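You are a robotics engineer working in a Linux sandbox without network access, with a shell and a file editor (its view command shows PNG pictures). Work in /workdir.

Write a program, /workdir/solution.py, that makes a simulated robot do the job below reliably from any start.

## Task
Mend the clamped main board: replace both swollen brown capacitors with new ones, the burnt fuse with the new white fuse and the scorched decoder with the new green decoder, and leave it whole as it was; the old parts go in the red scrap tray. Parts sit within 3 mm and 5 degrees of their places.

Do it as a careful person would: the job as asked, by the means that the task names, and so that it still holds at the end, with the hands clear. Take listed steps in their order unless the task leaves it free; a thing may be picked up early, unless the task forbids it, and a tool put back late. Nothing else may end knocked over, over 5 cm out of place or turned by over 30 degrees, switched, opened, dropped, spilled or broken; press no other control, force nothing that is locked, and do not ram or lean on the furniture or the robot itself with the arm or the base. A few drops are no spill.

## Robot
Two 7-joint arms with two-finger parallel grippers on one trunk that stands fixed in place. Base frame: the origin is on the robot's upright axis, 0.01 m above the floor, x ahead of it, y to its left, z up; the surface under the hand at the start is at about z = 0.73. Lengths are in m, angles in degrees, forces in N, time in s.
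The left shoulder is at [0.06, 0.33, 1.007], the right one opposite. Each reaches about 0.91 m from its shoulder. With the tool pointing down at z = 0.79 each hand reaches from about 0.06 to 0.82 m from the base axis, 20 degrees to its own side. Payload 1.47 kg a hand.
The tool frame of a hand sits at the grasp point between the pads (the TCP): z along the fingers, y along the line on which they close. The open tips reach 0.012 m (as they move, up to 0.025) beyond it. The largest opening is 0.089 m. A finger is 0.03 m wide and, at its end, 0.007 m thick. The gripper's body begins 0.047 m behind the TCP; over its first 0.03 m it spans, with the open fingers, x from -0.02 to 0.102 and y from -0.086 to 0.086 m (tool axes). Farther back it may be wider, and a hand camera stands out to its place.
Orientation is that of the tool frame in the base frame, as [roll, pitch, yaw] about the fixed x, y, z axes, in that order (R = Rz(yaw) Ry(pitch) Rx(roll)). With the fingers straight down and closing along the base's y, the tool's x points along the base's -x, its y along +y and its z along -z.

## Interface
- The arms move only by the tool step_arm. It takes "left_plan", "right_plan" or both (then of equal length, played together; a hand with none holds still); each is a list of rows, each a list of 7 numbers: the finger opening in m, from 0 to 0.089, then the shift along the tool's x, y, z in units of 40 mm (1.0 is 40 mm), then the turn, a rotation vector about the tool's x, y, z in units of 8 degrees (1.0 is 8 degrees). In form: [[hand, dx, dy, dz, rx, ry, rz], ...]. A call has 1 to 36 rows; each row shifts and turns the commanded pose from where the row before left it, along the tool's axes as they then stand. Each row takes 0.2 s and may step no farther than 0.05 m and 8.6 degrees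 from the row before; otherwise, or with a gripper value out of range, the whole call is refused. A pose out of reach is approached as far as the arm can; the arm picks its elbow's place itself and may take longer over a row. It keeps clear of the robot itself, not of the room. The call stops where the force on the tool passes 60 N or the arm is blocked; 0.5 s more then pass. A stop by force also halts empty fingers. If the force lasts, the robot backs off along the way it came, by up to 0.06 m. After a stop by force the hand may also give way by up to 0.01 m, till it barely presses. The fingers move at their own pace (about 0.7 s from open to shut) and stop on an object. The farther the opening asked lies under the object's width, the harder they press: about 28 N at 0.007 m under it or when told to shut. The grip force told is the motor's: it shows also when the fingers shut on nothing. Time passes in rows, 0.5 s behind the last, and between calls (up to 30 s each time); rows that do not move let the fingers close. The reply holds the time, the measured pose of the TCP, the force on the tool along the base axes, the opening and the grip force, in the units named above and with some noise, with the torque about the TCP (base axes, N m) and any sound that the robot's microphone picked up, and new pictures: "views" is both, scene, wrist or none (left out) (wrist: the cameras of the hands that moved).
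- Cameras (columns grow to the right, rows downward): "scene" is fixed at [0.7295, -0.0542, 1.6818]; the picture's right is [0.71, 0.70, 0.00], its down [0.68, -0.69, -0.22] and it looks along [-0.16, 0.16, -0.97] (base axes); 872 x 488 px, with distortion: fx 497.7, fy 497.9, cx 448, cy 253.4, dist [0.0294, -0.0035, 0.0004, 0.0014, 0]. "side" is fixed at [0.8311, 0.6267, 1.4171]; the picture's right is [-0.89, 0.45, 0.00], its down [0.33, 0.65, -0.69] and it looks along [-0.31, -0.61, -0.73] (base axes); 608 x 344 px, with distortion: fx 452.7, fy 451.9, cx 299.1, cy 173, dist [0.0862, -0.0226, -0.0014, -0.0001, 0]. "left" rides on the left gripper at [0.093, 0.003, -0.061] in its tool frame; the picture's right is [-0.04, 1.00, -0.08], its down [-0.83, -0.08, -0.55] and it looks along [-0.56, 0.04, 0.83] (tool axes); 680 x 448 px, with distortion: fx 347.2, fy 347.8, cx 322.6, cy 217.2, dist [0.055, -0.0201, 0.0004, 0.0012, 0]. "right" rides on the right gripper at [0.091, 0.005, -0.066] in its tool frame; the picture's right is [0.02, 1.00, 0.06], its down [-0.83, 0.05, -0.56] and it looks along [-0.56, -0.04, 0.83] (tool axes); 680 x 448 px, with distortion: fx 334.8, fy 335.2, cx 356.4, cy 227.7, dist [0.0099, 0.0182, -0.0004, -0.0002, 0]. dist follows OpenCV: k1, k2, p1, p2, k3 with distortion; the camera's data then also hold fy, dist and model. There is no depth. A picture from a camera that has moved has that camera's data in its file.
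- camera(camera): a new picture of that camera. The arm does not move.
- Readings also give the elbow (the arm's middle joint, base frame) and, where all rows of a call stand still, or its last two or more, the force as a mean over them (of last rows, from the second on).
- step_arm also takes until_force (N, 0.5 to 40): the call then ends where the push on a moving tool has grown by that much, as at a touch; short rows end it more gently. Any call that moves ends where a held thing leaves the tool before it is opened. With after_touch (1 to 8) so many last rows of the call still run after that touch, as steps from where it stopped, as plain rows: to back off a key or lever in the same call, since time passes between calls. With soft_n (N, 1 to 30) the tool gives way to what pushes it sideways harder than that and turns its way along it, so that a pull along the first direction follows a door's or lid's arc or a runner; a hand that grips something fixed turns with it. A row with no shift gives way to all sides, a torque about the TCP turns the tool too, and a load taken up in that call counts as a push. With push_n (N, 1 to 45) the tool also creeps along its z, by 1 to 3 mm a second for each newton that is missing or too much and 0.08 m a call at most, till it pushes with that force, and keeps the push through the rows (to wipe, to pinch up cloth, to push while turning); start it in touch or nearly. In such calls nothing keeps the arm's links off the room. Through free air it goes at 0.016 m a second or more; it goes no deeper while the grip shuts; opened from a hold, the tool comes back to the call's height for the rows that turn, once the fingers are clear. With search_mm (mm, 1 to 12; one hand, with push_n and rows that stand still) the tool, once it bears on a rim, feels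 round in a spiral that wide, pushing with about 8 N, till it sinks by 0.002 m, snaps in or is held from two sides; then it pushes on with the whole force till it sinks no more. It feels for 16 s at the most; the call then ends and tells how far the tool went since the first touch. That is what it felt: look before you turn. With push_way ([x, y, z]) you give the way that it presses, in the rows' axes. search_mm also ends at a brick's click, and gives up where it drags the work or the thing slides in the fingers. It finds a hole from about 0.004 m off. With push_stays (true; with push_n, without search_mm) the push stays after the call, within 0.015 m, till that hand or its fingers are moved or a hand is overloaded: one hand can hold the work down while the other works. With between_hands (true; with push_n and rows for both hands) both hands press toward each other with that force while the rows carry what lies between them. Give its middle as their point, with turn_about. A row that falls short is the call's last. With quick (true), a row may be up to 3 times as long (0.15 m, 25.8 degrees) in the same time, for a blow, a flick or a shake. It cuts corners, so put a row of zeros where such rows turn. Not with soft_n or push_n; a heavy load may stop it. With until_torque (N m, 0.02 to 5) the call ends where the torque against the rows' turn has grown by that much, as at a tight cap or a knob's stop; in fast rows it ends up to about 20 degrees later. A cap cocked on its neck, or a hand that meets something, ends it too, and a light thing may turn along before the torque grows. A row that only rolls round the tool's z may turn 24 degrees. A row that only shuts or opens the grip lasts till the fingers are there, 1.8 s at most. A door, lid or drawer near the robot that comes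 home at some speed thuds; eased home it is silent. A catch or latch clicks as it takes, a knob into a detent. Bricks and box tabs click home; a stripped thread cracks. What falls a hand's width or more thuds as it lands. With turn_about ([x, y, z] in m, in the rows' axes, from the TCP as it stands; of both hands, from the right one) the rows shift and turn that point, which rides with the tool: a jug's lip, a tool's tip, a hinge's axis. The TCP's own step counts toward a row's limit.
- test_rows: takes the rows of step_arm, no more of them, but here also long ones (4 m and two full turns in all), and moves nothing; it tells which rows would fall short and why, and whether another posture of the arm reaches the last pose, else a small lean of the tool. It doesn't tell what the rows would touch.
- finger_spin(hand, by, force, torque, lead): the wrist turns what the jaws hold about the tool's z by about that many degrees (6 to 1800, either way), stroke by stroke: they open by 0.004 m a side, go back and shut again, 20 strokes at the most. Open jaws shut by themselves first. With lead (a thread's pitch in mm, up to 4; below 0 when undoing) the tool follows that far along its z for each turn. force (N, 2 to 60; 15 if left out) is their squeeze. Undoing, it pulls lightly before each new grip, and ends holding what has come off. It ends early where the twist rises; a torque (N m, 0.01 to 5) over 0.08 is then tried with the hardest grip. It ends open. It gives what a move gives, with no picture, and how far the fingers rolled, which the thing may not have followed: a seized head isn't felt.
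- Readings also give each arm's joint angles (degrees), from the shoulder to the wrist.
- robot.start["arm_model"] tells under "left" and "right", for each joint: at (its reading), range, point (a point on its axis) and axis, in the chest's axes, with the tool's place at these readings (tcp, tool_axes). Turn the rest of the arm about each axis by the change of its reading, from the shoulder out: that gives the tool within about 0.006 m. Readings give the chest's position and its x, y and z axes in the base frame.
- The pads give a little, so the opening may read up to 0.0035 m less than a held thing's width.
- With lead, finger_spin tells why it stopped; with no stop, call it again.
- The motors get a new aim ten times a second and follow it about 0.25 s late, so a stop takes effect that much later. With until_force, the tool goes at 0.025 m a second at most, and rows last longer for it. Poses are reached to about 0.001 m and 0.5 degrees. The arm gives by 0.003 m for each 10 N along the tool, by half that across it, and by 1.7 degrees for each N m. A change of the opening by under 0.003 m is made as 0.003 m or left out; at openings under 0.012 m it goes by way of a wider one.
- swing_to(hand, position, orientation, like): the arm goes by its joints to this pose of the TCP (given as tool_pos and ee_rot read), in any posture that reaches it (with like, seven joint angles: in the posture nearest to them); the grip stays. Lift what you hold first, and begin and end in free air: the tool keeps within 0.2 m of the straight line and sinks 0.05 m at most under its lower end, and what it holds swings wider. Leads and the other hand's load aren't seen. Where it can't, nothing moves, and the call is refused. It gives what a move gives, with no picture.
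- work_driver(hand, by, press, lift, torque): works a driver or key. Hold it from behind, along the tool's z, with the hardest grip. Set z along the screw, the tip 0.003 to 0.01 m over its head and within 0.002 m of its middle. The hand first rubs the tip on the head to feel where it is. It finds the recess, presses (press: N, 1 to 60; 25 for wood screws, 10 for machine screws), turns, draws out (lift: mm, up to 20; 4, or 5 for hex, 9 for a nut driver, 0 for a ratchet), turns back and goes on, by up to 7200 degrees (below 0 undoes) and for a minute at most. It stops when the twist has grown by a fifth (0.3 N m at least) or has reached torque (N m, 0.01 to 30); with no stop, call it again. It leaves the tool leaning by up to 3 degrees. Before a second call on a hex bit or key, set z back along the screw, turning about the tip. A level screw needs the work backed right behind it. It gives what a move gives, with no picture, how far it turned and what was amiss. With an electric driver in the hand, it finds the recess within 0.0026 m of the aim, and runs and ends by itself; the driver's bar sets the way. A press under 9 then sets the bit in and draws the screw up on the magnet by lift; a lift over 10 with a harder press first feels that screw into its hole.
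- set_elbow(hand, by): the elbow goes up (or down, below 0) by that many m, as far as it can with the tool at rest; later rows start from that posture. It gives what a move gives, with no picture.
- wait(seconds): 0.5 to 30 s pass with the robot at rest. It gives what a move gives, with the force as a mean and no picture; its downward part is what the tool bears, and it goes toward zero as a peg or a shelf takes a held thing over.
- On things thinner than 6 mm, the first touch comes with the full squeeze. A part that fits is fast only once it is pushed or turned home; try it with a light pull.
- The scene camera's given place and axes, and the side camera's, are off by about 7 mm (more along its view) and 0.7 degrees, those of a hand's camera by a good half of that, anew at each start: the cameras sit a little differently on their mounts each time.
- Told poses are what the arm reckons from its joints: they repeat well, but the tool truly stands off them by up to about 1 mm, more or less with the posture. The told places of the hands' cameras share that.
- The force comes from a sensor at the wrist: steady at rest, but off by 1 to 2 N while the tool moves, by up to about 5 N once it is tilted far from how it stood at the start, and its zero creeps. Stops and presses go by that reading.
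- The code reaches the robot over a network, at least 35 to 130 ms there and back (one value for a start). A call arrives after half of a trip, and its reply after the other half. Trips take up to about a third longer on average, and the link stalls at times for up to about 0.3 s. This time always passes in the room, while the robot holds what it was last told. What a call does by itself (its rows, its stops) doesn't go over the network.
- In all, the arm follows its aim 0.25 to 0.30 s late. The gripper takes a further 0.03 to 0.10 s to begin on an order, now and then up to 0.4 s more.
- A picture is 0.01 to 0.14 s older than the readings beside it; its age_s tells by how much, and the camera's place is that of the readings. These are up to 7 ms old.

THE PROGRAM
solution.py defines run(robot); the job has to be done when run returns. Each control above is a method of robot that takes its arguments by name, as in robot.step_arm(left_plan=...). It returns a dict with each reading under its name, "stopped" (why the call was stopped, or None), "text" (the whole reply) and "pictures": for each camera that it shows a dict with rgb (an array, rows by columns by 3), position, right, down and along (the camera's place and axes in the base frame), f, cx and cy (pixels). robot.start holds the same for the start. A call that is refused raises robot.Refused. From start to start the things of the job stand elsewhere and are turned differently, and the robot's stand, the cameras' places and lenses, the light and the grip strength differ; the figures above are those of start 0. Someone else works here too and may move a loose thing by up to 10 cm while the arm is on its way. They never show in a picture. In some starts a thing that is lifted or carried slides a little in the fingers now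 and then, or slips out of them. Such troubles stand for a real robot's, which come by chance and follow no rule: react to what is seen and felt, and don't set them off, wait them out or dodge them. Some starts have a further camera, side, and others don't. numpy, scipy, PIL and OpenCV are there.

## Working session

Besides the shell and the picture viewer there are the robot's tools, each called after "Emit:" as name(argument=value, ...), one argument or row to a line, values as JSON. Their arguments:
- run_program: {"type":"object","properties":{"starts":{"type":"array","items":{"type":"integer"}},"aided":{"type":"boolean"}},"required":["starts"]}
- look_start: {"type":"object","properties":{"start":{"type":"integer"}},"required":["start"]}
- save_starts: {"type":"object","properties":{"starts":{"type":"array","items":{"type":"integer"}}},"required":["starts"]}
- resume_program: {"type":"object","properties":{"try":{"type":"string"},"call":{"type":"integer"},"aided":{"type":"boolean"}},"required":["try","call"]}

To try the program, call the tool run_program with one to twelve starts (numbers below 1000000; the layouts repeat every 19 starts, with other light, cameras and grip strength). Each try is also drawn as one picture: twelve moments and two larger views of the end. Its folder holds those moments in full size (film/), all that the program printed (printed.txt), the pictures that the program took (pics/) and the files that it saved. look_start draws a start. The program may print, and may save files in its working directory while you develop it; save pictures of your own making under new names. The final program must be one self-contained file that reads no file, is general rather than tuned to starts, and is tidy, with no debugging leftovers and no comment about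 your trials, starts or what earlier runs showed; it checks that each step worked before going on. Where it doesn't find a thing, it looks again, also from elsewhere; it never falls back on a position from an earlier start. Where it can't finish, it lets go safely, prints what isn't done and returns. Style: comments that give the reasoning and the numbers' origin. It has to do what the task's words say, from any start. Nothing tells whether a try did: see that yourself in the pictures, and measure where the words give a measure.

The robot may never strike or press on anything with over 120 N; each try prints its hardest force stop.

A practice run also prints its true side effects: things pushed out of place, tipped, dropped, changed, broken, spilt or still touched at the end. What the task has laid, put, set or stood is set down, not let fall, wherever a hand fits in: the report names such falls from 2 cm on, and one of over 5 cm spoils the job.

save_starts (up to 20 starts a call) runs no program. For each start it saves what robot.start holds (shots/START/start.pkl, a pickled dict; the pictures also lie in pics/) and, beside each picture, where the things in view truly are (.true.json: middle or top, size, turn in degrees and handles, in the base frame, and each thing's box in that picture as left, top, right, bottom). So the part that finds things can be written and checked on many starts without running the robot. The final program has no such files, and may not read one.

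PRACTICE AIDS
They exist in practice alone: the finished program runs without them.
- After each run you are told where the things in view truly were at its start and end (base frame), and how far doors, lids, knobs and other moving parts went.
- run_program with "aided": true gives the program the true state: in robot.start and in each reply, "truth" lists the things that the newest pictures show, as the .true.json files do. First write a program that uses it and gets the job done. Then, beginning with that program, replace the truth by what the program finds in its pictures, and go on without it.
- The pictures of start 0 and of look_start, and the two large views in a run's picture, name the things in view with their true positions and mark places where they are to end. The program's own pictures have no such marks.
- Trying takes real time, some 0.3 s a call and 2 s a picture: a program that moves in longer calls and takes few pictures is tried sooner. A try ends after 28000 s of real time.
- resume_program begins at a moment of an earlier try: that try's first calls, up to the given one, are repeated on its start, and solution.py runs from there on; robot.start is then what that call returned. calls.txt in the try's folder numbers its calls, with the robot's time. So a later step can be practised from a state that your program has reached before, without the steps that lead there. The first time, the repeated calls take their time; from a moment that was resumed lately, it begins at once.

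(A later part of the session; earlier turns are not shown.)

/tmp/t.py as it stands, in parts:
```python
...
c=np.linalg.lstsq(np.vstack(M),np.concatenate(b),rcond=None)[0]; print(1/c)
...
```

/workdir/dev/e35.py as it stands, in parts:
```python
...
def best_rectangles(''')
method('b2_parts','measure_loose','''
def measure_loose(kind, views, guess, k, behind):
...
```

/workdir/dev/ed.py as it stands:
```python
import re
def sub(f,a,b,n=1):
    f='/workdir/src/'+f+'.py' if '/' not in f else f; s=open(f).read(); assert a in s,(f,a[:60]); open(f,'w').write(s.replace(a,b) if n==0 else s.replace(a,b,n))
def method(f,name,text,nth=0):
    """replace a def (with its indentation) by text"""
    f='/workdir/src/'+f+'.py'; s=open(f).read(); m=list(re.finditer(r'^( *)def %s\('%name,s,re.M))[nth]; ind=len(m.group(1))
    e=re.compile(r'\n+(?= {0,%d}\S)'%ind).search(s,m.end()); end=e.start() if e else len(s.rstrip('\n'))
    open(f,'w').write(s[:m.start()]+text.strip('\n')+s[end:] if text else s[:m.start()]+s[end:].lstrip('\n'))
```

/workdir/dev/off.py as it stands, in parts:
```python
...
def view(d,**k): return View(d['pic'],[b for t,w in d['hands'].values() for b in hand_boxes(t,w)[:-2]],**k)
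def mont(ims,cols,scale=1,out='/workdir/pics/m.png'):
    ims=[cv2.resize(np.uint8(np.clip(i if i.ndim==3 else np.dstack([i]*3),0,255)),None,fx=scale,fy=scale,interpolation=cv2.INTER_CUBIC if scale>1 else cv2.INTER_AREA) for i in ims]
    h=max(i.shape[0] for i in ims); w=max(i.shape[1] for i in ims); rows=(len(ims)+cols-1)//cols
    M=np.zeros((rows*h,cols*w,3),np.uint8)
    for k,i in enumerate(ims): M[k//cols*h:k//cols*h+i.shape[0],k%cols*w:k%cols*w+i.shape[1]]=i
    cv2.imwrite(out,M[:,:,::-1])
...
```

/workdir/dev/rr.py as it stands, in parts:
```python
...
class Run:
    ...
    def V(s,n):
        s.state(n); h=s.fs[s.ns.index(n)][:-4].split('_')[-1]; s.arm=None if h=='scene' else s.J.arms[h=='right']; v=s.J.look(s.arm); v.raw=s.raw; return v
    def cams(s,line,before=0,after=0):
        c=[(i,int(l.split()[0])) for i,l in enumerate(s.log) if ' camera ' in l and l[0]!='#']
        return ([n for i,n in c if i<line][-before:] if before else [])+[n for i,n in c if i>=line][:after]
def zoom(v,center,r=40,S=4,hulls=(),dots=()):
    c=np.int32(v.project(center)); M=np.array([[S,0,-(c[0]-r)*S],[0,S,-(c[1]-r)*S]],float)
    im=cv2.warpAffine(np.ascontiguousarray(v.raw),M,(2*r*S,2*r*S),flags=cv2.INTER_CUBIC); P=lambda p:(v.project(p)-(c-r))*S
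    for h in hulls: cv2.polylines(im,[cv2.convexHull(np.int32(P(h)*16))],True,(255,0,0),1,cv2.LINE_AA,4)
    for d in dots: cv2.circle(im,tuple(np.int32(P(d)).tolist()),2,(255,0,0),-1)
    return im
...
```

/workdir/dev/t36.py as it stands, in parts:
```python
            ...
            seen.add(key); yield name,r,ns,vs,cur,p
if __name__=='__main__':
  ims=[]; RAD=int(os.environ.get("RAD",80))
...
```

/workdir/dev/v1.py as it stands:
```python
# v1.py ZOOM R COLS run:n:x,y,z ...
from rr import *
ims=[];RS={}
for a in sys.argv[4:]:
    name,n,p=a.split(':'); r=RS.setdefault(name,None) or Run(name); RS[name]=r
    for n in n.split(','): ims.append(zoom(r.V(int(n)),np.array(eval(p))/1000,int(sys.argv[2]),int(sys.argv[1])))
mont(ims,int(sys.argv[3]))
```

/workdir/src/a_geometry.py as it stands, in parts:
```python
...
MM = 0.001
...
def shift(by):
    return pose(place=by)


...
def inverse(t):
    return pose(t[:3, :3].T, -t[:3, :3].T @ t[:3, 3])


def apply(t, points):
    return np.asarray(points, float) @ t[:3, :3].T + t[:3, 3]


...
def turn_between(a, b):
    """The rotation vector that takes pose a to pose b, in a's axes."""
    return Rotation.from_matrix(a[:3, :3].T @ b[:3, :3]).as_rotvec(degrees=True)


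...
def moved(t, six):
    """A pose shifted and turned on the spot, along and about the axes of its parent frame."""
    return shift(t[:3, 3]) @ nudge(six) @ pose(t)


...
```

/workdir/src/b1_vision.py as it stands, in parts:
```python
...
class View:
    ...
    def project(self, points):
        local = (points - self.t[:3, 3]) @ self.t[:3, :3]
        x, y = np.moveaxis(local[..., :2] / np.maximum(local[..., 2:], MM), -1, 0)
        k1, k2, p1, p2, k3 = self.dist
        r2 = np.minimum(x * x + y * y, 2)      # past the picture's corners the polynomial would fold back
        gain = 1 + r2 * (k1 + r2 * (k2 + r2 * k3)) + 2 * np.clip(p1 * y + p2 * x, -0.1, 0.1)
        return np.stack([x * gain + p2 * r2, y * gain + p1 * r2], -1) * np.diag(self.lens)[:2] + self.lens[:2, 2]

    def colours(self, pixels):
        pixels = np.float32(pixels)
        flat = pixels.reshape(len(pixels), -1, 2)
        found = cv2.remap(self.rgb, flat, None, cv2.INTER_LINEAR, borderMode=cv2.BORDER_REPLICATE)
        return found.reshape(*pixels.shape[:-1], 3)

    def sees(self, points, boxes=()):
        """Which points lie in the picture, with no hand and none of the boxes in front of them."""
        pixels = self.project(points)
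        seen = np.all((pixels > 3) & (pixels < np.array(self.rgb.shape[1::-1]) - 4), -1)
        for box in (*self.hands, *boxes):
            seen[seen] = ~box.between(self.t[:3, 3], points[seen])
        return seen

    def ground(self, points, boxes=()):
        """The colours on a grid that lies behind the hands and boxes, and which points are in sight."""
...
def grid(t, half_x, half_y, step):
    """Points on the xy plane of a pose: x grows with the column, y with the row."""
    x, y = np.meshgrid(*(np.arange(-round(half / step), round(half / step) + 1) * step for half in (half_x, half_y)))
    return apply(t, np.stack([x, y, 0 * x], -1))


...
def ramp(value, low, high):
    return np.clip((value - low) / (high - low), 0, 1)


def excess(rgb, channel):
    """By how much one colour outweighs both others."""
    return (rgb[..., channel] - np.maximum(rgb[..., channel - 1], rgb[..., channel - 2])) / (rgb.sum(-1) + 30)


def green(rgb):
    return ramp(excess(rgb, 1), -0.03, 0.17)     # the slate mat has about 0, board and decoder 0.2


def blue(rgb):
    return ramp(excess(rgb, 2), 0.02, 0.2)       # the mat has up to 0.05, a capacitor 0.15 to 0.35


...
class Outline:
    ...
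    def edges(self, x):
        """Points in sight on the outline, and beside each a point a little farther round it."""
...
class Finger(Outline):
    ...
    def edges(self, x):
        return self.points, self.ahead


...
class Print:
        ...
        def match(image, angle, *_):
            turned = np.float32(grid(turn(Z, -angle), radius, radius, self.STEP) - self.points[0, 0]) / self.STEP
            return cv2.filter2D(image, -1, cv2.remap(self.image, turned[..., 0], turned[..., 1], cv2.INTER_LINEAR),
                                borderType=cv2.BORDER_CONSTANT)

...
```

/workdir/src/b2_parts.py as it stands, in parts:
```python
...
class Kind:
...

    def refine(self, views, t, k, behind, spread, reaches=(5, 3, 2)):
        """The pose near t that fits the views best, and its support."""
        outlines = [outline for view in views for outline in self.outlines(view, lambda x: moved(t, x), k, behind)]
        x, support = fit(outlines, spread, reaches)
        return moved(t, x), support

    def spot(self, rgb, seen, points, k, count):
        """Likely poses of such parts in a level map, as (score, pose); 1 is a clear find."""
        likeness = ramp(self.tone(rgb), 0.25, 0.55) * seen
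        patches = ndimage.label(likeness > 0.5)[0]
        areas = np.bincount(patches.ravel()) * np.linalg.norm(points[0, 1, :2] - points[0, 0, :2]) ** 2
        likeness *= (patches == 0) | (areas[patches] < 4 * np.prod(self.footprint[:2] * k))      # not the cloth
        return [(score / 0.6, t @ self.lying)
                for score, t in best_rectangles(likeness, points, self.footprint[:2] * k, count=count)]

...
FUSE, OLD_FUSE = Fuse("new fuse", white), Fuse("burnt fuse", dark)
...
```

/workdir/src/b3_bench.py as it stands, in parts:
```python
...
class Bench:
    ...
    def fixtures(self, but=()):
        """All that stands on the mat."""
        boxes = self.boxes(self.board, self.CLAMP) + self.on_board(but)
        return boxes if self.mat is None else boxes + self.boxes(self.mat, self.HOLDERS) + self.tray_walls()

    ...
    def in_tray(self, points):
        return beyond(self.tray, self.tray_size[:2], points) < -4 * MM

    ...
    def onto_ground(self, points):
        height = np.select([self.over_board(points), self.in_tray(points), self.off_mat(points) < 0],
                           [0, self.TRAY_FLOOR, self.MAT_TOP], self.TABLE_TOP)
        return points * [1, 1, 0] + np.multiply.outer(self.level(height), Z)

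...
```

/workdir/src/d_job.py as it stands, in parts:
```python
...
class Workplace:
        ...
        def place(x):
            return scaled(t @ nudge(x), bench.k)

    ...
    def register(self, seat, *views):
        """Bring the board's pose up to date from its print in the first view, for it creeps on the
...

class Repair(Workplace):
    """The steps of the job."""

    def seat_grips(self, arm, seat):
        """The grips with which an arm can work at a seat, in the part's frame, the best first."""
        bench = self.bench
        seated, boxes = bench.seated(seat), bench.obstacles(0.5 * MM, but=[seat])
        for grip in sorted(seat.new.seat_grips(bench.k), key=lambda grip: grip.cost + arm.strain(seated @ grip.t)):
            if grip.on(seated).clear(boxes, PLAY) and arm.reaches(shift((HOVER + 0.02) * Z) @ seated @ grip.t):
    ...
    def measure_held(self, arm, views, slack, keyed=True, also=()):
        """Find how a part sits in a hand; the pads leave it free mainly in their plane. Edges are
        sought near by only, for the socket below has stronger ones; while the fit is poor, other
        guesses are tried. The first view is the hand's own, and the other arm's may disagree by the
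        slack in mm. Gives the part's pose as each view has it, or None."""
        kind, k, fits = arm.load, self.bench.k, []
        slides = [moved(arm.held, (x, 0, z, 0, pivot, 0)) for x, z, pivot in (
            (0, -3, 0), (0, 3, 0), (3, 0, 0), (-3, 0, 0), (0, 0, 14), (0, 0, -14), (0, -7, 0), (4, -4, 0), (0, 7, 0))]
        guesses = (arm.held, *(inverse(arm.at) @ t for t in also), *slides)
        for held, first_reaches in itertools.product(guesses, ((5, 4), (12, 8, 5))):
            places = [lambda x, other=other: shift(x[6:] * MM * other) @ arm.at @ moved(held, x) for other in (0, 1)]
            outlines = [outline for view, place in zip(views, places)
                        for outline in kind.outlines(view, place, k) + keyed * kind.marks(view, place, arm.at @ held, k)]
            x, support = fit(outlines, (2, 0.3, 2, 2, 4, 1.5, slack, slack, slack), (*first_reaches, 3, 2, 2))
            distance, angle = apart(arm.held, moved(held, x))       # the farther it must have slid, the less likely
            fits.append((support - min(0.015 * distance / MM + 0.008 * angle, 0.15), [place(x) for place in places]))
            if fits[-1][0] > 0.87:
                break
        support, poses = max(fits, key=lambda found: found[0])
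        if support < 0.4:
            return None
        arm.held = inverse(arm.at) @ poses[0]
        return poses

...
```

```bash
cd /workdir && for p in "a place is out" "did not get there"; do a=$(grep -n "FAILED.*$p" runs/028_start110/log.txt | head -1| cut -d: -f1); W=210 ./lg 028_start110 $((a-9)) $((a+1)) a; echo; done; a=$(grep -n "FAILED.*did not snap" runs/028_start105/log.txt | head -1| cut -d: -f1); W=170 ./lg 028_start105 $((a-75)) $a | grep -v "settle\|measure_held\|register"; W=100 ./lg 028_start105 $((a-12)) $a a
```

```text
152:# examine -> T([603.9 160.2 771.1] [-179 0 106]) 1.3s
153:93 149.2 st L 2 [548.1 114.1 863.1] F [1 0.5 0] w 88.7 
154:94 151.4 sw L 0 [349.8 380.5 970] F [0.1 0.4 0.1] w 88.7 [-9 -36 0 148 0 67 -9] 
155:95 153.7 sw R 0 [508.4 -199.6 907.8] F [-0.4 -0.5 0] w 0 [13 -9 1 153 -3 1 4] 
156:96 camera right
157:# fit find_tray [-5.8 12.8 0 0 0 -1.9 0 0] 0.81
158:# choose_grip -> (right Grip(T([602.7 165.8 795.6] [179 20 -75]) 21.8 c-7.2) 0.014) 0.1s
159:# >> pick_up (swollen capacitor T([603.9 160.2 771.1] [-179 0 106]) right Grip(T([602.7 165.8 795.6] [179 20 -75]) 21.8 c-7.2) 0.014)
160:97 155.3 st R 1 [508.2 -199.1 907.6] F [-0.2 -0.2 0] w 36 
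161:# FAILED in pick_up a place is out of the right arm's reach
162:# >> let_go ()

948:599 1003.8 st R 12 [409.4 -59.9 793.6] F [9 6.1 22.8] w 22.5 
949:600 1006.9 st R 12 [408 -60.9 792.3] F [13.3 6.3 31.1] w 23.5 
950:601 1010 st R 12 [393.8 -67.1 777.2] F [4.4 -1.9 20.1] w 21.5 
951:# settle [-8.6 -5.4 -8.9] [1.7 -0.2 1.3]
952:602 1011 st R 6 until_=3 [393.9 -67.4 777.4] F [-0.7 -0.3 0.7] w 21.5 TOUCH 
953:603 1011.9 st R 1 [393.3 -67.5 776.7] F [2.4 1.5 24.4] w 21.5 
954:604 1012.8 st R 1 [393.3 -67.6 776.7] F [2.6 1.6 24.2] w 21.5 
955:605 1014.2 st R 1 [393.5 -67.5 776.7] F [2.9 1.8 24.1] w 21.5 
956:606 1016.6 st R 1 [393.3 -67.6 777] F [-0.4 0.5 -0.9] w 21.5 
957:# FAILED in pick_up the right arm did not get there (out of reach)
958:# >> let_go ()

798:# sight held T([-17 -0.2 19.6] [-177 43 -177]) off T([-0.2 0.8 1.5] [1 -2 179])
801:# >> press_home (left seat:fuse)
806:525 816 st L 8 until_=3 [633 7.9 810.6] F [-0.9 0.5 -0.5] w 0 TOUCH 
821:# lag [-6.2 2.2 -21.9]
823:# lag [-8.2 2.9 -28.7]
830:# FAILED in fit_the fuse did not snap home
818:537 825.9 st L 1 [632.2 7.7 810.2] F [-1.8 1.8 22.9] w 0 
819:538 826.7 st L 1 [632.2 7.7 810.1] F [-2.2 2.1 24.2] w 0 
820:539 827.6 st L 1 [632.2 7.7 810.1] F [-2.7 1.7 26.6] w 0 
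821:# lag [-6.2 2.2 -21.9]
822:540 829.8 st L 8 push_n=31.78603985456326 [632.1 7.8 809.9] F [-3.9 2.6 35.1] w 0 
823:# lag [-8.2 2.9 -28.7]
824:541 832 st L 8 push_n=39.92403198600267 [632 7.9 809.8] F [-5.1 3.6 44.1] w 0 
825:542 832.9 st L 1 [633.4 7.4 810.1] F [-11.9 8.6 16.7] w 0 
826:543 833.7 st L 1 [633.5 7.5 810.3] F [-5.5 3.6 6.7] w 0 
827:544 834.5 st L 1 [633.2 7.6 810.6] F [-0.7 0.8 1.9] w 0 
828:545 835.3 st L 1 [634.4 7.2 810.9] F [-1.3 1.5 0.6] w 0 
829:546 836.6 st L 3 [632.2 6.8 842] F [-0.8 0.7 -0.8] w 0 
830:# FAILED in fit_the fuse did not snap home
```

```bash
cd /workdir && W=190 ./lg 028_start110 936 950 a; echo; W=110 ./lg 028_start105 752 817 a | grep -v "measure_held\|register" | sed -E 's/^[0-9]+:([0-9]+) [0-9.]+ (st )?/\1 /'; W=110 ./lg 028_start105 831 885 a | grep -v "measure_held\|register" | sed -E 's/^[0-9]+:([0-9]+) [0-9.]+ (st )?/\1 /' | tail -32 | head -20
```

```text
936:# fit measure_loose [1.8 15.1 -2.4 2.7 -5.1 0.5] 0.52
937:# fit examine [0 -0.5 0 0 0 0.5] 0.66
938:# examine -> T([400.1 -56.8 750.3] [0 0 110]) 3.7s
939:# choose_grip -> (right Grip(T([401.9 -61.9 776.5] [180 -40 110]) 5.9 c2.4) 0.014) 0.0s
940:# >> pick_up (fuse T([400.1 -56.8 750.3] [0 0 110]) right Grip(T([401.9 -61.9 776.5] [180 -40 110]) 5.9 c2.4) 0.014)
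941:593 991.4 st R 1 [331.3 -0.7 867.4] F [-1 0.3 -0.7] w 19.5 
942:594 992.6 st R 2 [331.5 -0.9 873.4] F [-0.5 0.1 -0.8] w 19.5 
943:595 995.9 sw R 0 [402.1 -61.1 874.3] F [-0.5 0.3 -0.7] w 19.5 [21 2 0 135 52 54 -124] 
944:596 997.2 st R 3 [402.7 -61.6 820.9] F [-0.9 0.2 -0.7] w 19.5 
945:597 camera right
946:# fit pick_up [0.4 0.2 -0.4 0 0 -0.1] 0.49
947:598 1000.8 st R 14 [409.4 -58.9 795.1] F [3.1 2.7 15.9] w 20.8 
948:599 1003.8 st R 12 [409.4 -59.9 793.6] F [9 6.1 22.8] w 22.5 
949:600 1006.9 st R 12 [408 -60.9 792.3] F [13.3 6.3 31.1] w 23.5 
950:601 1010 st R 12 [393.8 -67.1 777.2] F [4.4 -1.9 20.1] w 21.5 

501 L 1 [632.2 2.8 812.1] F [-0.3 0.8 5.5] w 5.6 
502 L 1 [632.1 3 810.5] F [-0.7 1.1 6.1] w 5.6 
503 L 1 [632 3 809.6] F [-0.8 1.3 6.8] w 5.6 
504 L 1 [632 3 809.6] F [-1.6 1.7 8.1] w 5.6 
505 L 1 [632.1 3 809.5] F [-3 2.8 11] w 5.6 
506 L 1 [632 3.1 809.5] F [-2.4 2.7 12.1] w 5.6 
507 L 1 [632.1 3.3 809.3] F [-2.6 2.3 14.3] w 5.6 
508 L 1 [632 3.3 809.2] F [-1.7 2.2 15.1] w 5.6 
509 L 1 [632 3.4 809.2] F [-3.1 2.9 18.1] w 5.6 
510 L 1 [632 3.4 809.2] F [-2.1 3 19] w 5.6 
511 L 1 [632 3.4 809.1] F [-3.6 3.9 22.1] w 5.6 
512 L 1 [631.9 3.4 809.1] F [-2.9 3.9 23] w 5.6 
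513 L 1 [631.8 3.4 809.1] F [-1.5 2.9 24.6] w 5.6 
514 L 1 [632 3.2 808.8] F [-2.7 3.8 27.6] w 5.6 
515 L 1 [632.5 3.1 809.1] F [-7.6 6.5 9.4] w 5.6 
516 L 1 [632.4 3.1 809.2] F [-1.7 2.2 3.4] w 5.6 
517 L 1 [632.9 3.1 809.3] F [-1.5 0.6 0.4] w 5.6 
769:518 camera left
770:519 camera right
798:# sight held T([-17 -0.2 19.6] [-177 43 -177]) off T([-0.2 0.8 1.5] [1 -2 179])
520 L 1 [633.7 3.3 809.3] F [-1.3 1.1 -0.4] w 20 
521 L 3 [633.2 3.7 838.9] F [-1.2 0.9 -0.9] w 20 
801:# >> press_home (left seat:fuse)
522 L 1 [633.2 3.6 838.9] F [-1.1 0.8 -0.7] w 0 
523 L 13 [633 7.9 823.4] F [-1 0.9 -0.3] w 0 
524 L 12 [632.4 7.6 822.5] F [-1.3 0.6 -0.6] w 0 
805:# settle [-0.1 0.3 -0.8] [0.1 0.1 0]
525 L 8 until_=3 [633 7.9 810.6] F [-0.9 0.5 -0.5] w 0 TOUCH 
526 L 1 [632.8 7.5 810.6] F [-0.1 0.7 2.2] w 0 
527 L 1 [632.7 7.4 810.5] F [-0.9 1.2 4] w 0 
528 L 1 [632.7 7.5 810.4] F [-1.2 0.3 6.1] w 0 
529 L 1 [632.7 7.5 810.3] F [-0.6 0.4 7.2] w 0 
530 L 1 [632.7 7.5 810.2] F [-2.2 1.2 10.1] w 0 
531 L 1 [632.6 7.5 810.2] F [-1.5 1.4 11.3] w 0 
532 L 1 [632.6 7.5 810.1] F [-2.8 2.1 14.2] w 0 
533 L 1 [632.5 7.6 810.1] F [-0.8 0.8 14.1] w 0 
534 L 1 [632.5 7.6 810.1] F [-2.4 1.5 17.2] w 0 
535 L 1 [632.4 7.6 810.2] F [-3.2 2.1 18.7] w 0 
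536 L 1 [632.3 7.6 810.2] F [-1.9 1.2 20.4] w 0 
554 R 2 [674.2 -99.6 838.8] F [0.3 0 -0.3] w 0 
842:555 camera right
556 R 2 until_=4 [671.1 -101.1 800] F [0.2 0.3 -0.2] w 0 
557 R 6 until_=3 [671.2 -101.3 792.6] F [0.3 0.1 -0.1] w 0 TOUCH 
558 R 1 [670.9 -101.5 792.5] F [4.2 1.2 7.6] w 0 
559 R 1 [670.8 -101.6 792.5] F [3.7 2.1 16] w 0 
560 L 1 [349.7 380.4 970.4] F [-1.2 0.8 -0.8] w 20 
561 sw L 0 [629.4 7.1 865.8] F [-0.9 0.9 -0.5] w 20 [18 34 2 94 51 47 -103] 
562 L 2 [629.7 7.5 852.7] F [-1.2 0.7 -0.8] w 20 
852:563 camera left
564 L 15 [632.5 8.2 807.2] F [-1.4 0.6 -0.5] w 20 
856:# settle [0.2 0.1 0.2] [-0.1 -0.1 0.2]
565 L 1 [632.2 8.2 807.3] F [-1.3 0.5 -0.6] w 5.2 
566 L 1 [632.2 8.3 807.3] F [-1.3 0.4 -0.7] w 5.2 
567 L 1 [633.1 7.9 809.6] F [-1.3 0.6 -0.7] w 5.2 
568 L 1 [635.4 6.2 812.6] F [-1.1 0.5 -0.7] w 5.2 
569 L 6 [631.2 8.1 852.6] F [-1.1 1 -1.1] w 5.2 
570 R 1 [672.5 -101.6 792.6] F [-1.8 -0.5 3.4] w 0 
571 R 1 [673.5 -101.1 792.7] F [-1 -0.3 2] w 0 
572 R 1 [673.5 -101.1 792.8] F [0.4 0.2 0.2] w 0 
```

```bash
cd /workdir && grep -n "camera" runs/028_start110/log.txt | awk -F: '$1>880 && $1<950' | tr '\n' ' '; grep -n "sight held" runs/028_start105/log.txt | awk -F: '$1>700 && $1<1200'| cut -c1-150; grep -n "camera" runs/028_start105/log.txt | awk -F: '$1>720 && $1<770' | tr '\n' ' '; ./ev 028_start110 850 905 | grep -v "fit " | cut -c1-170; cd dev; python v1.py 2 70 4 028_start110:590,592,597:400,-57,750 028_start105:518,519,563:631,2,783
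```

```text
887:574 camera left 909:590 camera right 912:592 camera right 945:597 camera right 745:# sight held T([-17.2 -0.1 18.9] [-179.0 41.0 -178.0]) off T([-6.6 0.1 16.4] [0.0 -1.0 179.0])
798:# sight held T([-17.0 -0.2 19.6] [-177.0 43.0 -177.0]) off T([-0.2 0.8 1.5] [1.0 -2.0 179.0])
902:# sight held T([-9.8 -0.0 24.0] [-180.0 -41.0 -1.0]) off T([2.0 -0.1 16.0] [-0.0 1.0 0.0])
952:# sight held T([-4.8 -0.0 18.6] [-180.0 -43.0 -1.0]) off T([4.1 -0.0 8.7] [-0.0 2.0 0.0])
979:# sight held T([-3.9 -0.1 20.0] [-179.0 -44.0 -2.0]) off T([5.6 0.3 20.7] [0.0 3.0 1.0])
1133:# sight held T([-13.8 0.3 24.9] [179.0 39.0 178.0]) off T([-0.9 -0.1 15.0] [-0.0 1.0 -179.0])
721:495 camera right 769:518 camera left 856:554 933.8 st R 10 until_=3 [624.6 -154.5 788.4] F [-0.7 0.1 0.2] w 5.5 stopped in row 6 (right hand): TOUCH 
861:put_down -> T([626.8 -149 762.3] [0 -0 -113]) 0.2s
864:561 camera right
867:563 camera right
870:>> fit_(seat:fuse)
874:567 camera left
875:spot_loose -> ((1.19 decoder T([473.2 220.8 751.2] [90 0 40])) (1.26 new fuse T([558.2 342.8 758.4] [0 0 100]))) 0.9s
877:569 camera left
880:examine -> T([557.8 344.1 758.4] [0 0 103]) 1.6s
882:>> pick_up (fuse T([557.8 344.1 758.4] [0 0 103]) left Grip(T([556.6 349.4 784.6] [180 -40 -77]) 5.9 c2.5) 0.014)
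887:574 camera left
891:576 967.8 st L 6 until_=3 [556.7 350.3 785.1] F [0.3 0.2 0.4] w 19.5 stopped in row 6 (left hand): TOUCH 
896:DROP fuse 15
901:FAILED in pick_up the fuse has slipped away
```

View /workdir/pics/m.png

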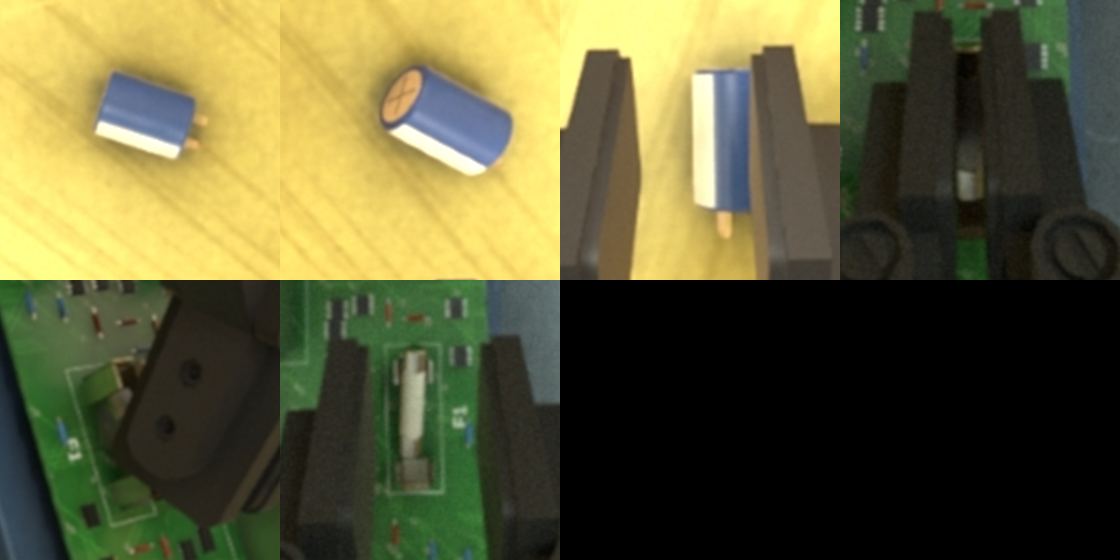

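```bash
cd /workdir/dev && cat > t38.py <<'E'
from rr import *
import re,os
def fcases(names):
  for name in names:
    r=Run(name); on=False
    for i,l in enumerate(r.log):
        if l.startswith('# >>'): on='set_in' in l and 'fuse' in l; first=True
        if on and l.startswith('# sight') and first:
            first=False; ns=r.cams(i,2); v1=r.V(ns[1]); v0=r.V(ns[0]); yield name,r,ns,[v0,v1]
if __name__=='__main__':
  ims=[]
  for name,r,ns,vs in fcases(sys.argv[1:]):
    a=r.arm; B=r.B; h0=a.held.copy(); ok=r.J.register(B.fuse,*vs)
    ps=r.J.measure_held(a,vs if ok else vs[:1],.1)
    print(len(ims)//2,name,ns,ok,'prior',(h0[:3,3]*1000).round(1),'slide',((inverse(h0)@a.held)[:3,3]*1000).round(1),turn_between(h0,a.held).round(0))
    for v in vs:
        im=zoom(v,(a.at@h0)[:3,3],64,2,[apply(a.at@a.held,FUSE.body*B.k)],apply(a.at@h0,np.array([[-12,0,0],[12,0,0]])*MM*B.k))
        im=np.uint8(255*(im/255)**.6); cv2.putText(im,str(len(ims)//2),(2,14),0,.5,(255,255,0)); ims.append(im)
  mont(ims,6,.8)
E
python t38.py 028_start105 028_start109 028_start110 026_start10{0,1,2,3} 2>&1 | grep -v Warn
```

```text
0 028_start105 [494, 495] True prior [-13.8   0.   24.5] slide [ 6.2 -0.1  2.1] [ 0. -1. -1.]
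1 028_start105 [581, 582] True prior [-12.3   0.   23.3] slide [2.3 0.  1.1] [0. 1. 0.]
2 028_start105 [697, 698] True prior [-13.7   0.   25.1] slide [0.3 0.3 0.1] [-0.  1.  1.]
3 028_start109 [697, 698] True prior [-12.6   0.   23.8] slide [0.2 0.1 0.8] [-0.  1.  0.]
4 028_start110 [648, 649] True prior [-13.3   0.   24.1] slide [-0.2  0.   0.5] [-0. -1.  0.]
5 026_start100 [440, 441] False prior [-14.    0.   22.4] slide [-0.6  0.4  0.9] [ 0. -2.  0.]
6 026_start101 [399, 400] True prior [-14.4   0.   24. ] slide [ 0.4  0.2 -0.4] [-0. -0.  1.]
7 026_start102 [439, 440] True prior [-13.3   0.   22.8] slide [-0.3 -0.1 -1.1] [-0. -4. -0.]
8 026_start103 [435, 436] True prior [-13.6   0.   22.7] slide [-0.   0.   0.8] [-0.  2.  0.]
```

View /workdir/pics/m.png

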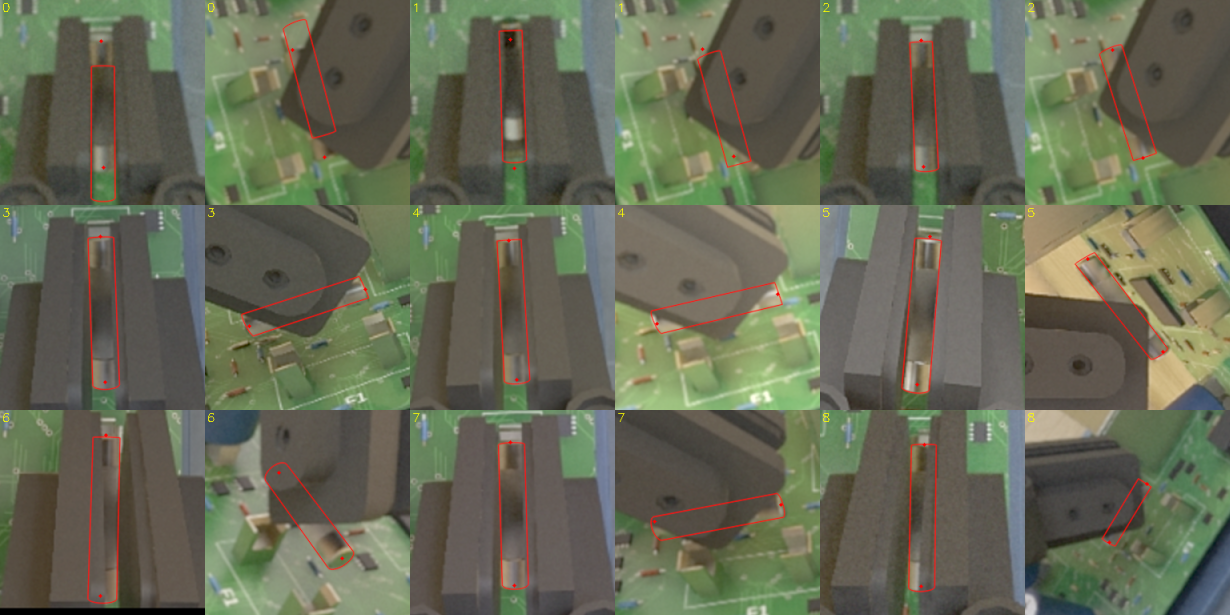

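```bash
cd /workdir/dev && cat > e38.py <<'E'
from ed import *
sub('b2_parts','''    def refine(self, views''','''    def doubt(self, view, t, k):
        """How much a view over the board speaks against pose t, apart from the edges."""
        return 0

    def refine(self, views''')
sub('b2_parts','''    def spot(self, rgb, seen, points, k, count):
        """It may differ''','''    def doubt(self, view, t, k):
        """The fingers hide most of its edges, but where the green board shows, it cannot be."""
        axis = apply(t, np.outer(np.linspace(-0.46, 0.46, 24), k * self.size * X))
        return 2 * np.mean(ramp(green(view.colours(view.project(axis))), 0.3, 0.6) * view.sees(axis))

    def spot(self, rgb, seen, points, k, count):
        """It may differ''')
sub('d_job','''        slides = [moved(arm.held, (x, 0, z, 0, pivot, 0)) for x, z, pivot in (
            (0, -3, 0), (0, 3, 0), (3, 0, 0), (-3, 0, 0), (0, 0, 14), (0, 0, -14), (0, -7, 0), (4, -4, 0), (0, 7, 0))]
''','''        slides = [moved(arm.held, (x, 0, z, 0, pivot, 0)) for x, z, pivot in SLIDES]
''')
sub('d_job','''class Repair(Workplace):''','''SLIDES = ((0, -3, 0), (0, 3, 0), (3, 0, 0), (-3, 0, 0), (0, 0, 14), (0, 0, -14),       # in the pads: x, z in mm, turn
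          (0, -7, 0), (4, -4, 0), (0, 7, 0), (4, 4, 0), (-4, -4, 0))


class Repair(Workplace):''')
sub('d_job','''            fits.append((support - min(0.015 * distance / MM + 0.008 * angle, 0.15), [place(x) for place in places]))
''','''            doubt = sum(kind.doubt(view, place(x), k) for view, place in zip(views, places))
            fits.append((support - doubt - min(0.015 * distance / MM + 0.008 * angle, 0.15), [place(x) for place in places]))
''')
E
python e38.py; sed -i 's/^    ps=r.J.measure_held.*/    ps=r.J.measure_held(a,vs if ok else vs[:1],.1); print(ps is not None and [round(float(FUSE.doubt(v,p,B.k)),2) for v,p in zip(vs,ps)],end=" ")/' t38.py;  python t38.py 028_start105 028_start109 028_start110 026_start10{0,1,2,3,4,7} 020_start1{3,4,5,6,7,8} 027_start106 2>&1 | grep -v Warn | sed 's/  */ /g'
```

```text
[0.0, 0.0] 0 028_start105 [494, 495] True prior [-13.8 0. 24.5] slide [-0.3 -0.1 1.1] [ 0. 0. -0.]
[0.0, 0.0] 1 028_start105 [581, 582] True prior [-12.3 0. 23.3] slide [ 2.7 -0. 3.9] [ 0. -2. 1.]
[0.0, 0.0] 2 028_start105 [697, 698] True prior [-13.7 0. 25.1] slide [0.3 0.3 0.1] [-0. 1. 1.]
[0.0, 0.0] 3 028_start109 [697, 698] True prior [-12.6 0. 23.8] slide [0.2 0.1 0.8] [-0. 1. 0.]
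[0.0, 0.0] 4 028_start110 [648, 649] True prior [-13.3 0. 24.1] slide [-0.2 0. 0.5] [-0. -1. 0.]
[0.0, 0.0] 5 026_start100 [440, 441] False prior [-14. 0. 22.4] slide [-0.6 0.4 0.9] [ 0. -2. 0.]
[0.0, 0.0] 6 026_start101 [399, 400] True prior [-14.4 0. 24. ] slide [ 0.4 0.2 -0.4] [-0. -0. 1.]
[0.0, 0.0] 7 026_start102 [439, 440] True prior [-13.3 0. 22.8] slide [-0.3 -0.1 -1.1] [-0. -4. -0.]
[0.0, 0.0] 8 026_start103 [435, 436] True prior [-13.6 0. 22.7] slide [-0. 0. 0.8] [-0. 2. 0.]
[0.0, 0.0] 9 026_start104 [393, 394] True prior [-14.4 0. 23.5] slide [0.3 0.3 0.8] [ 0. -2. 0.]
[0.0, 0.0] 10 026_start107 [486, 487] True prior [-13.2 0. 22. ] slide [-0.4 -0.1 0.2] [0. 0. 1.]
[0.0, 0.0] 11 020_start13 [506, 507] True prior [-14.5 0. 23.9] slide [ 0.1 -0.1 -0.2] [0. 1. 0.]
[0.0, 0.0] 12 020_start14 [395, 396] True prior [-14.1 0. 23.2] slide [-0.6 0.3 -2. ] [-0. -1. 0.]
[0.0, 0.0] 13 020_start15 [558, 559] True prior [-13.9 0. 23.5] slide [ 0.1 0.2 -2. ] [-0. -0. 0.]
[0.0, 0.0] 14 020_start16 [375, 376] True prior [-14.5 0. 23.6] slide [ 0.2 -0.5 1.1] [-0. 0. 0.]
[0.0, 0.0] 15 020_start17 [401, 402] True prior [-13.4 0. 22.2] slide [0.4 0. 3. ] [-0. -0. 0.]
[0.0, 0.0] 16 020_start18 [457, 458] True prior [-14.6 0. 22.6] slide [-0.7 -0.3 1.1] [-0. -1. -0.]
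[0.0, 0.0] 17 027_start106 [710, 711] True prior [-12.7 0. 22.9] slide [-0.4 0.2 0.2] [-0. -2. 0.]
```

View /workdir/pics/m.png

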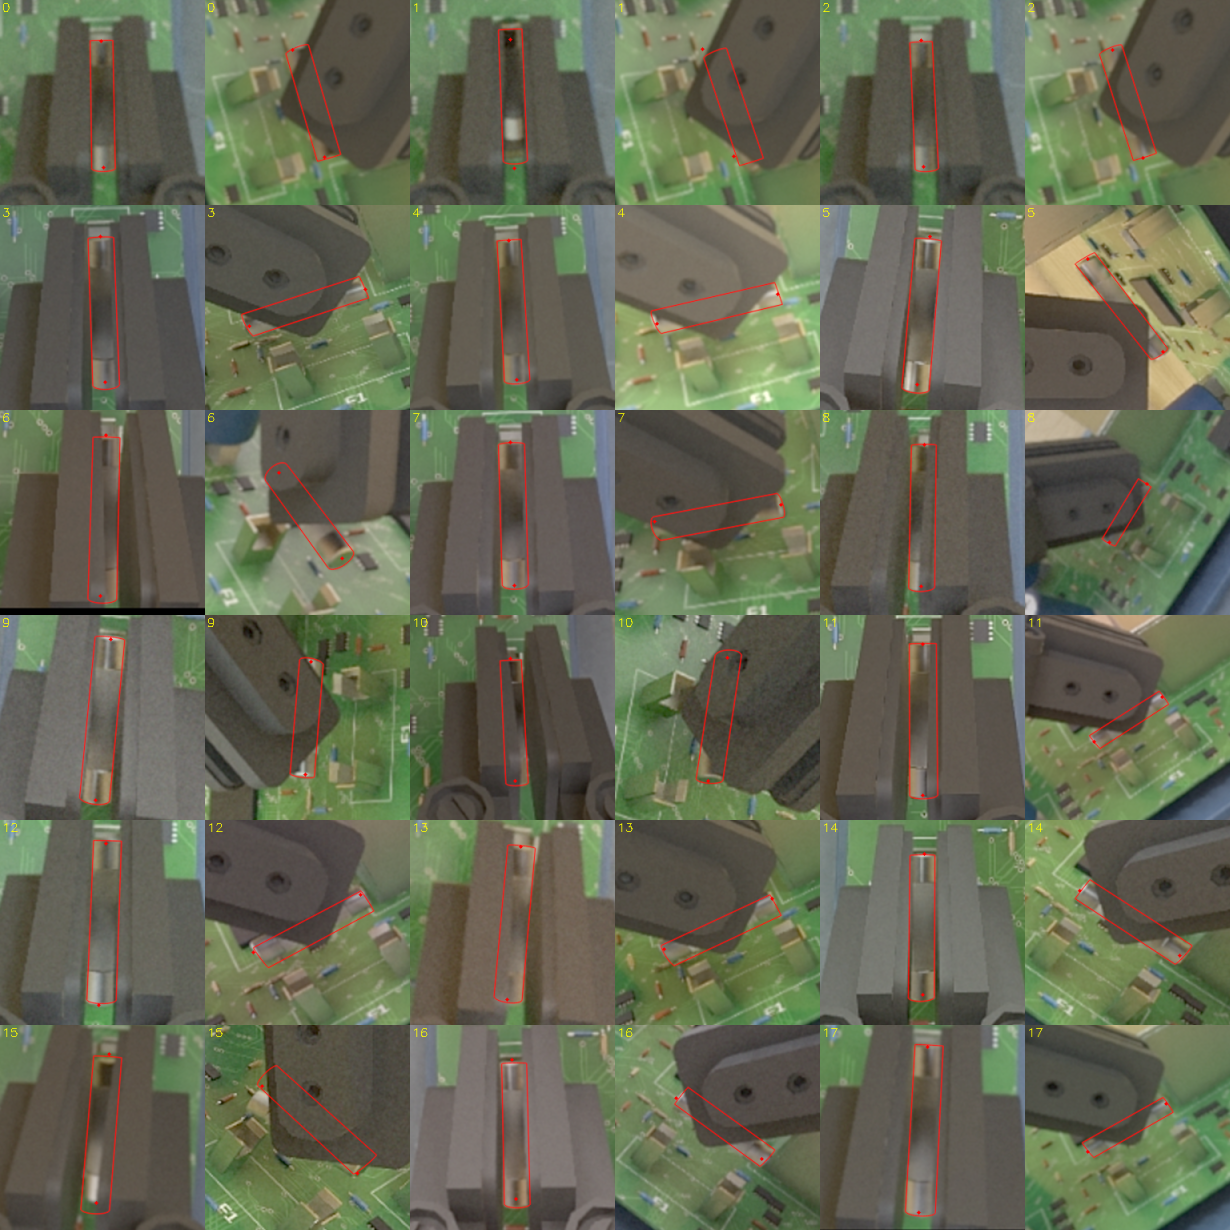

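```bash
cd /workdir && a=$(grep -n "DROP new cap" runs/028_start110/log.txt | head -1| cut -d: -f1); b=$(grep -n "FAILED.*no new cap" runs/028_start110/log.txt | sed -n 2p| cut -d: -f1); W=260 ./ev 028_start110 $a $b | grep -v "fit \|TOUCH\|sight\|measure_off" | sed -E 's/\] \[[-0-9 ]*\]\)/]/g; s/T\(//g; s/\.[0-9]([] ])/\1/g; s/capacitor/cap/g' | cut -c1-150 | tail -48
```

```text
496:hand_over -> left 1.2s
497:>> set_in (left seat:cap)
502:326 camera left
510:331 camera left
511:332 camera right
538:353 camera left
539:354 camera right
550:>> press_home (left seat:cap)
574:380 camera right
577:>> fit_(seat:cap)
579:382 camera right
580:spot_loose -> ((2.02 fuse [399 -55 750])) 0.9s
581:examine -> None 1.2s
583:384 camera right
586:spot_fallen -> () 0.8s
589:387 camera left
590:spot_loose -> ((1.36 cap [408 -57 758]) (1.27 new fuse [557 346 758])) 2.5s
593:390 camera right
594:spot_loose -> ((1 fuse [398 -55 750])) 0.9s
595:examine -> None 1.4s
597:392 camera right
598:spot_loose -> ((1.32 fuse [395 -50 750])) 2.5s
601:395 camera left
602:spot_loose -> ((0.96 cap [411 -53 758]) (1.38 new decoder [472 222 751]) (1.07 new fuse [559 345 758])) 2.4s
605:398 camera right
606:spot_loose -> ((2.11 fuse [399 -55 750])) 0.9s
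607:examine -> None 1.4s
609:400 camera right
610:spot_loose -> ((1 decoder [473 222 751]) (0.945 new fuse [558 346 758])) 2.5s
611:FAILED in fit_no new cap was found
614:>> fit_(seat:cap)
616:403 camera right
619:spot_fallen -> () 0.9s
622:406 camera left
623:spot_loose -> ((1.36 cap [408 -56 758]) (1.28 new fuse [558 345 758])) 2.4s
626:409 camera right
627:spot_loose -> ((1.97 fuse [399 -55 750])) 0.9s
628:examine -> None 1.4s
630:411 camera right
631:spot_loose -> ((1.21 fuse [395 -51 750])) 2.4s
634:414 camera left
635:spot_loose -> ((0.963 cap [411 -54 758]) (1.38 new decoder [471 221 751]) (1.12 new fuse [559 345 758])) 2.4s
638:417 camera right
639:spot_loose -> ((2.04 fuse [399 -56 750])) 0.9s
640:examine -> None 1.3s
642:419 camera right
643:spot_loose -> ((1.29 decoder [472 221 751]) (0.921 new fuse [558 347 758])) 2.3s
644:FAILED in fit_no new cap was found
```

```bash
cd /workdir/dev && cat > t39.py <<'E'
from rr import *
r=Run('028_start110'); ims=[]
for n in (382,392,387):
    v=r.V(n); B=r.B; pts=grid(shift([.406,-.055,.758]),.04,.04,.0004); rgb,seen=v.ground(pts)
    e_=excess(rgb,2); print(n,np.percentile(e_[e_>0],[10,50,90]),rgb[e_>0].mean(0),rgb[0,0])
    ims+=[rgb,255*ramp(blue(rgb),.25,.55)]
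mont(ims,6)
# statistics of blue in all close-ups
import re
for name in sorted(glob.glob('../runs/02[068]_*')):
    r=Run(name.split('/')[-1]); o=[]
    for i,l in enumerate(r.log):
        m=re.match(r'# spot_loose -> \(\(([\d.]+) new capacitor T\(\[(.*?)\]',l)
        if m and float(l.split()[-1][:-1])<1.6:
            n=r.cams(i,1)[0]; v=r.V(n); B=r.B; p=np.array(m[2].split(),float)/1000
            e_=excess(v.ground(grid(shift(p),.008,.008,.001))[0],2)
            ar=B.onto_ground(grid(B.mat,.3,.09,.004)); c,u=v.ground(ar,B.fixtures()); u&=~B.in_tray(ar)
            o.append('%s%.1f %.2f/%.2f'%(r.arm.name[0],float(m[1]),np.median(e_),np.median(excess(c[u],2)) if u.any() else -1))
    print(name[-7:],' | '.join(o[:4]))
E
python t39.py
```

```text
382 [0.04 0.08 0.09] [ 97.69 111.69 139.76] [254.32 231.22 117.29]
392 [0.03 0.1  0.11] [122.19 140.75 180.28] [255.   248.93 135.25]
387 [0.05 0.13 0.17] [ 70.2   86.01 124.26] [183.96 168.7   90.68]
start13 r1.4 0.16/0.04 | r1.5 0.18/0.04 | l1.4 0.17/0.02 | l1.4 0.17/0.02
start14 l1.6 0.21/0.02 | l1.5 0.19/0.02 | l1.5 0.20/0.02 | r1.5 0.19/0.03
start15 r1.4 0.15/-0.02 | r1.4 0.14/-0.01 | l1.4 0.13/-0.03 | r1.4 0.15/-0.01
start16 l1.6 0.21/0.01 | l1.5 0.20/0.01 | l1.5 0.20/0.01
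start17 r1.4 0.12/-0.02 | r1.3 0.11/-0.02 | l1.4 0.14/-0.00 | r1.3 0.11/-0.02
start18 l1.5 0.20/0.03 | l1.5 0.19/0.03 | l1.5 0.19/0.03
tart100 l1.5 0.18/0.01 | l1.5 0.17/0.01 | l1.5 0.17/0.01 | l1.4 0.16/0.02
tart101 r1.5 0.17/-0.01 | r1.4 0.16/0.01 | l1.5 0.15/-0.01 | r1.4 0.16/0.01
tart102 l1.6 0.21/0.04 | l1.6 0.21/0.04 | l1.5 0.19/0.04 | l1.5 0.19/0.04
tart103 l1.6 0.18/0.02 | l1.5 0.16/0.02 | l1.5 0.18/0.02
tart104 l1.6 0.16/-0.01 | l1.3 0.13/-0.01 | l1.3 0.14/-0.01 | l1.4 0.14/-0.01
tart105 l1.3 0.15/-0.01 | l1.2 0.13/-0.01 | l1.4 0.15/-0.01 | l1.3 0.13/-0.01
tart106 l1.5 0.21/0.02 | l1.5 0.20/0.03 | l1.6 0.21/0.03 | l1.5 0.19/0.03
tart107 r1.0 0.11/-0.03 | r1.3 0.12/-0.02 | l1.5 0.17/0.01
tart105 l1.3 0.14/-0.01 | l1.4 0.15/-0.01 | l1.3 0.13/-0.01 | l1.3 0.14/-0.01
tart108 r1.4 0.15/0.01 | l0.8 0.06/0.05 | l0.8 0.03/0.05 | r0.7 0.01/0.01
tart109 l1.6 0.20/0.04 | l1.5 0.18/0.03 | r1.1 0.12/-0.01 | l1.5 0.19/0.04
tart110 l1.5 0.18/-0.01 | l0.6 0.16/-0.01 | l0.6 -0.03/-0.01 | r0.5 0.08/-0.03
```

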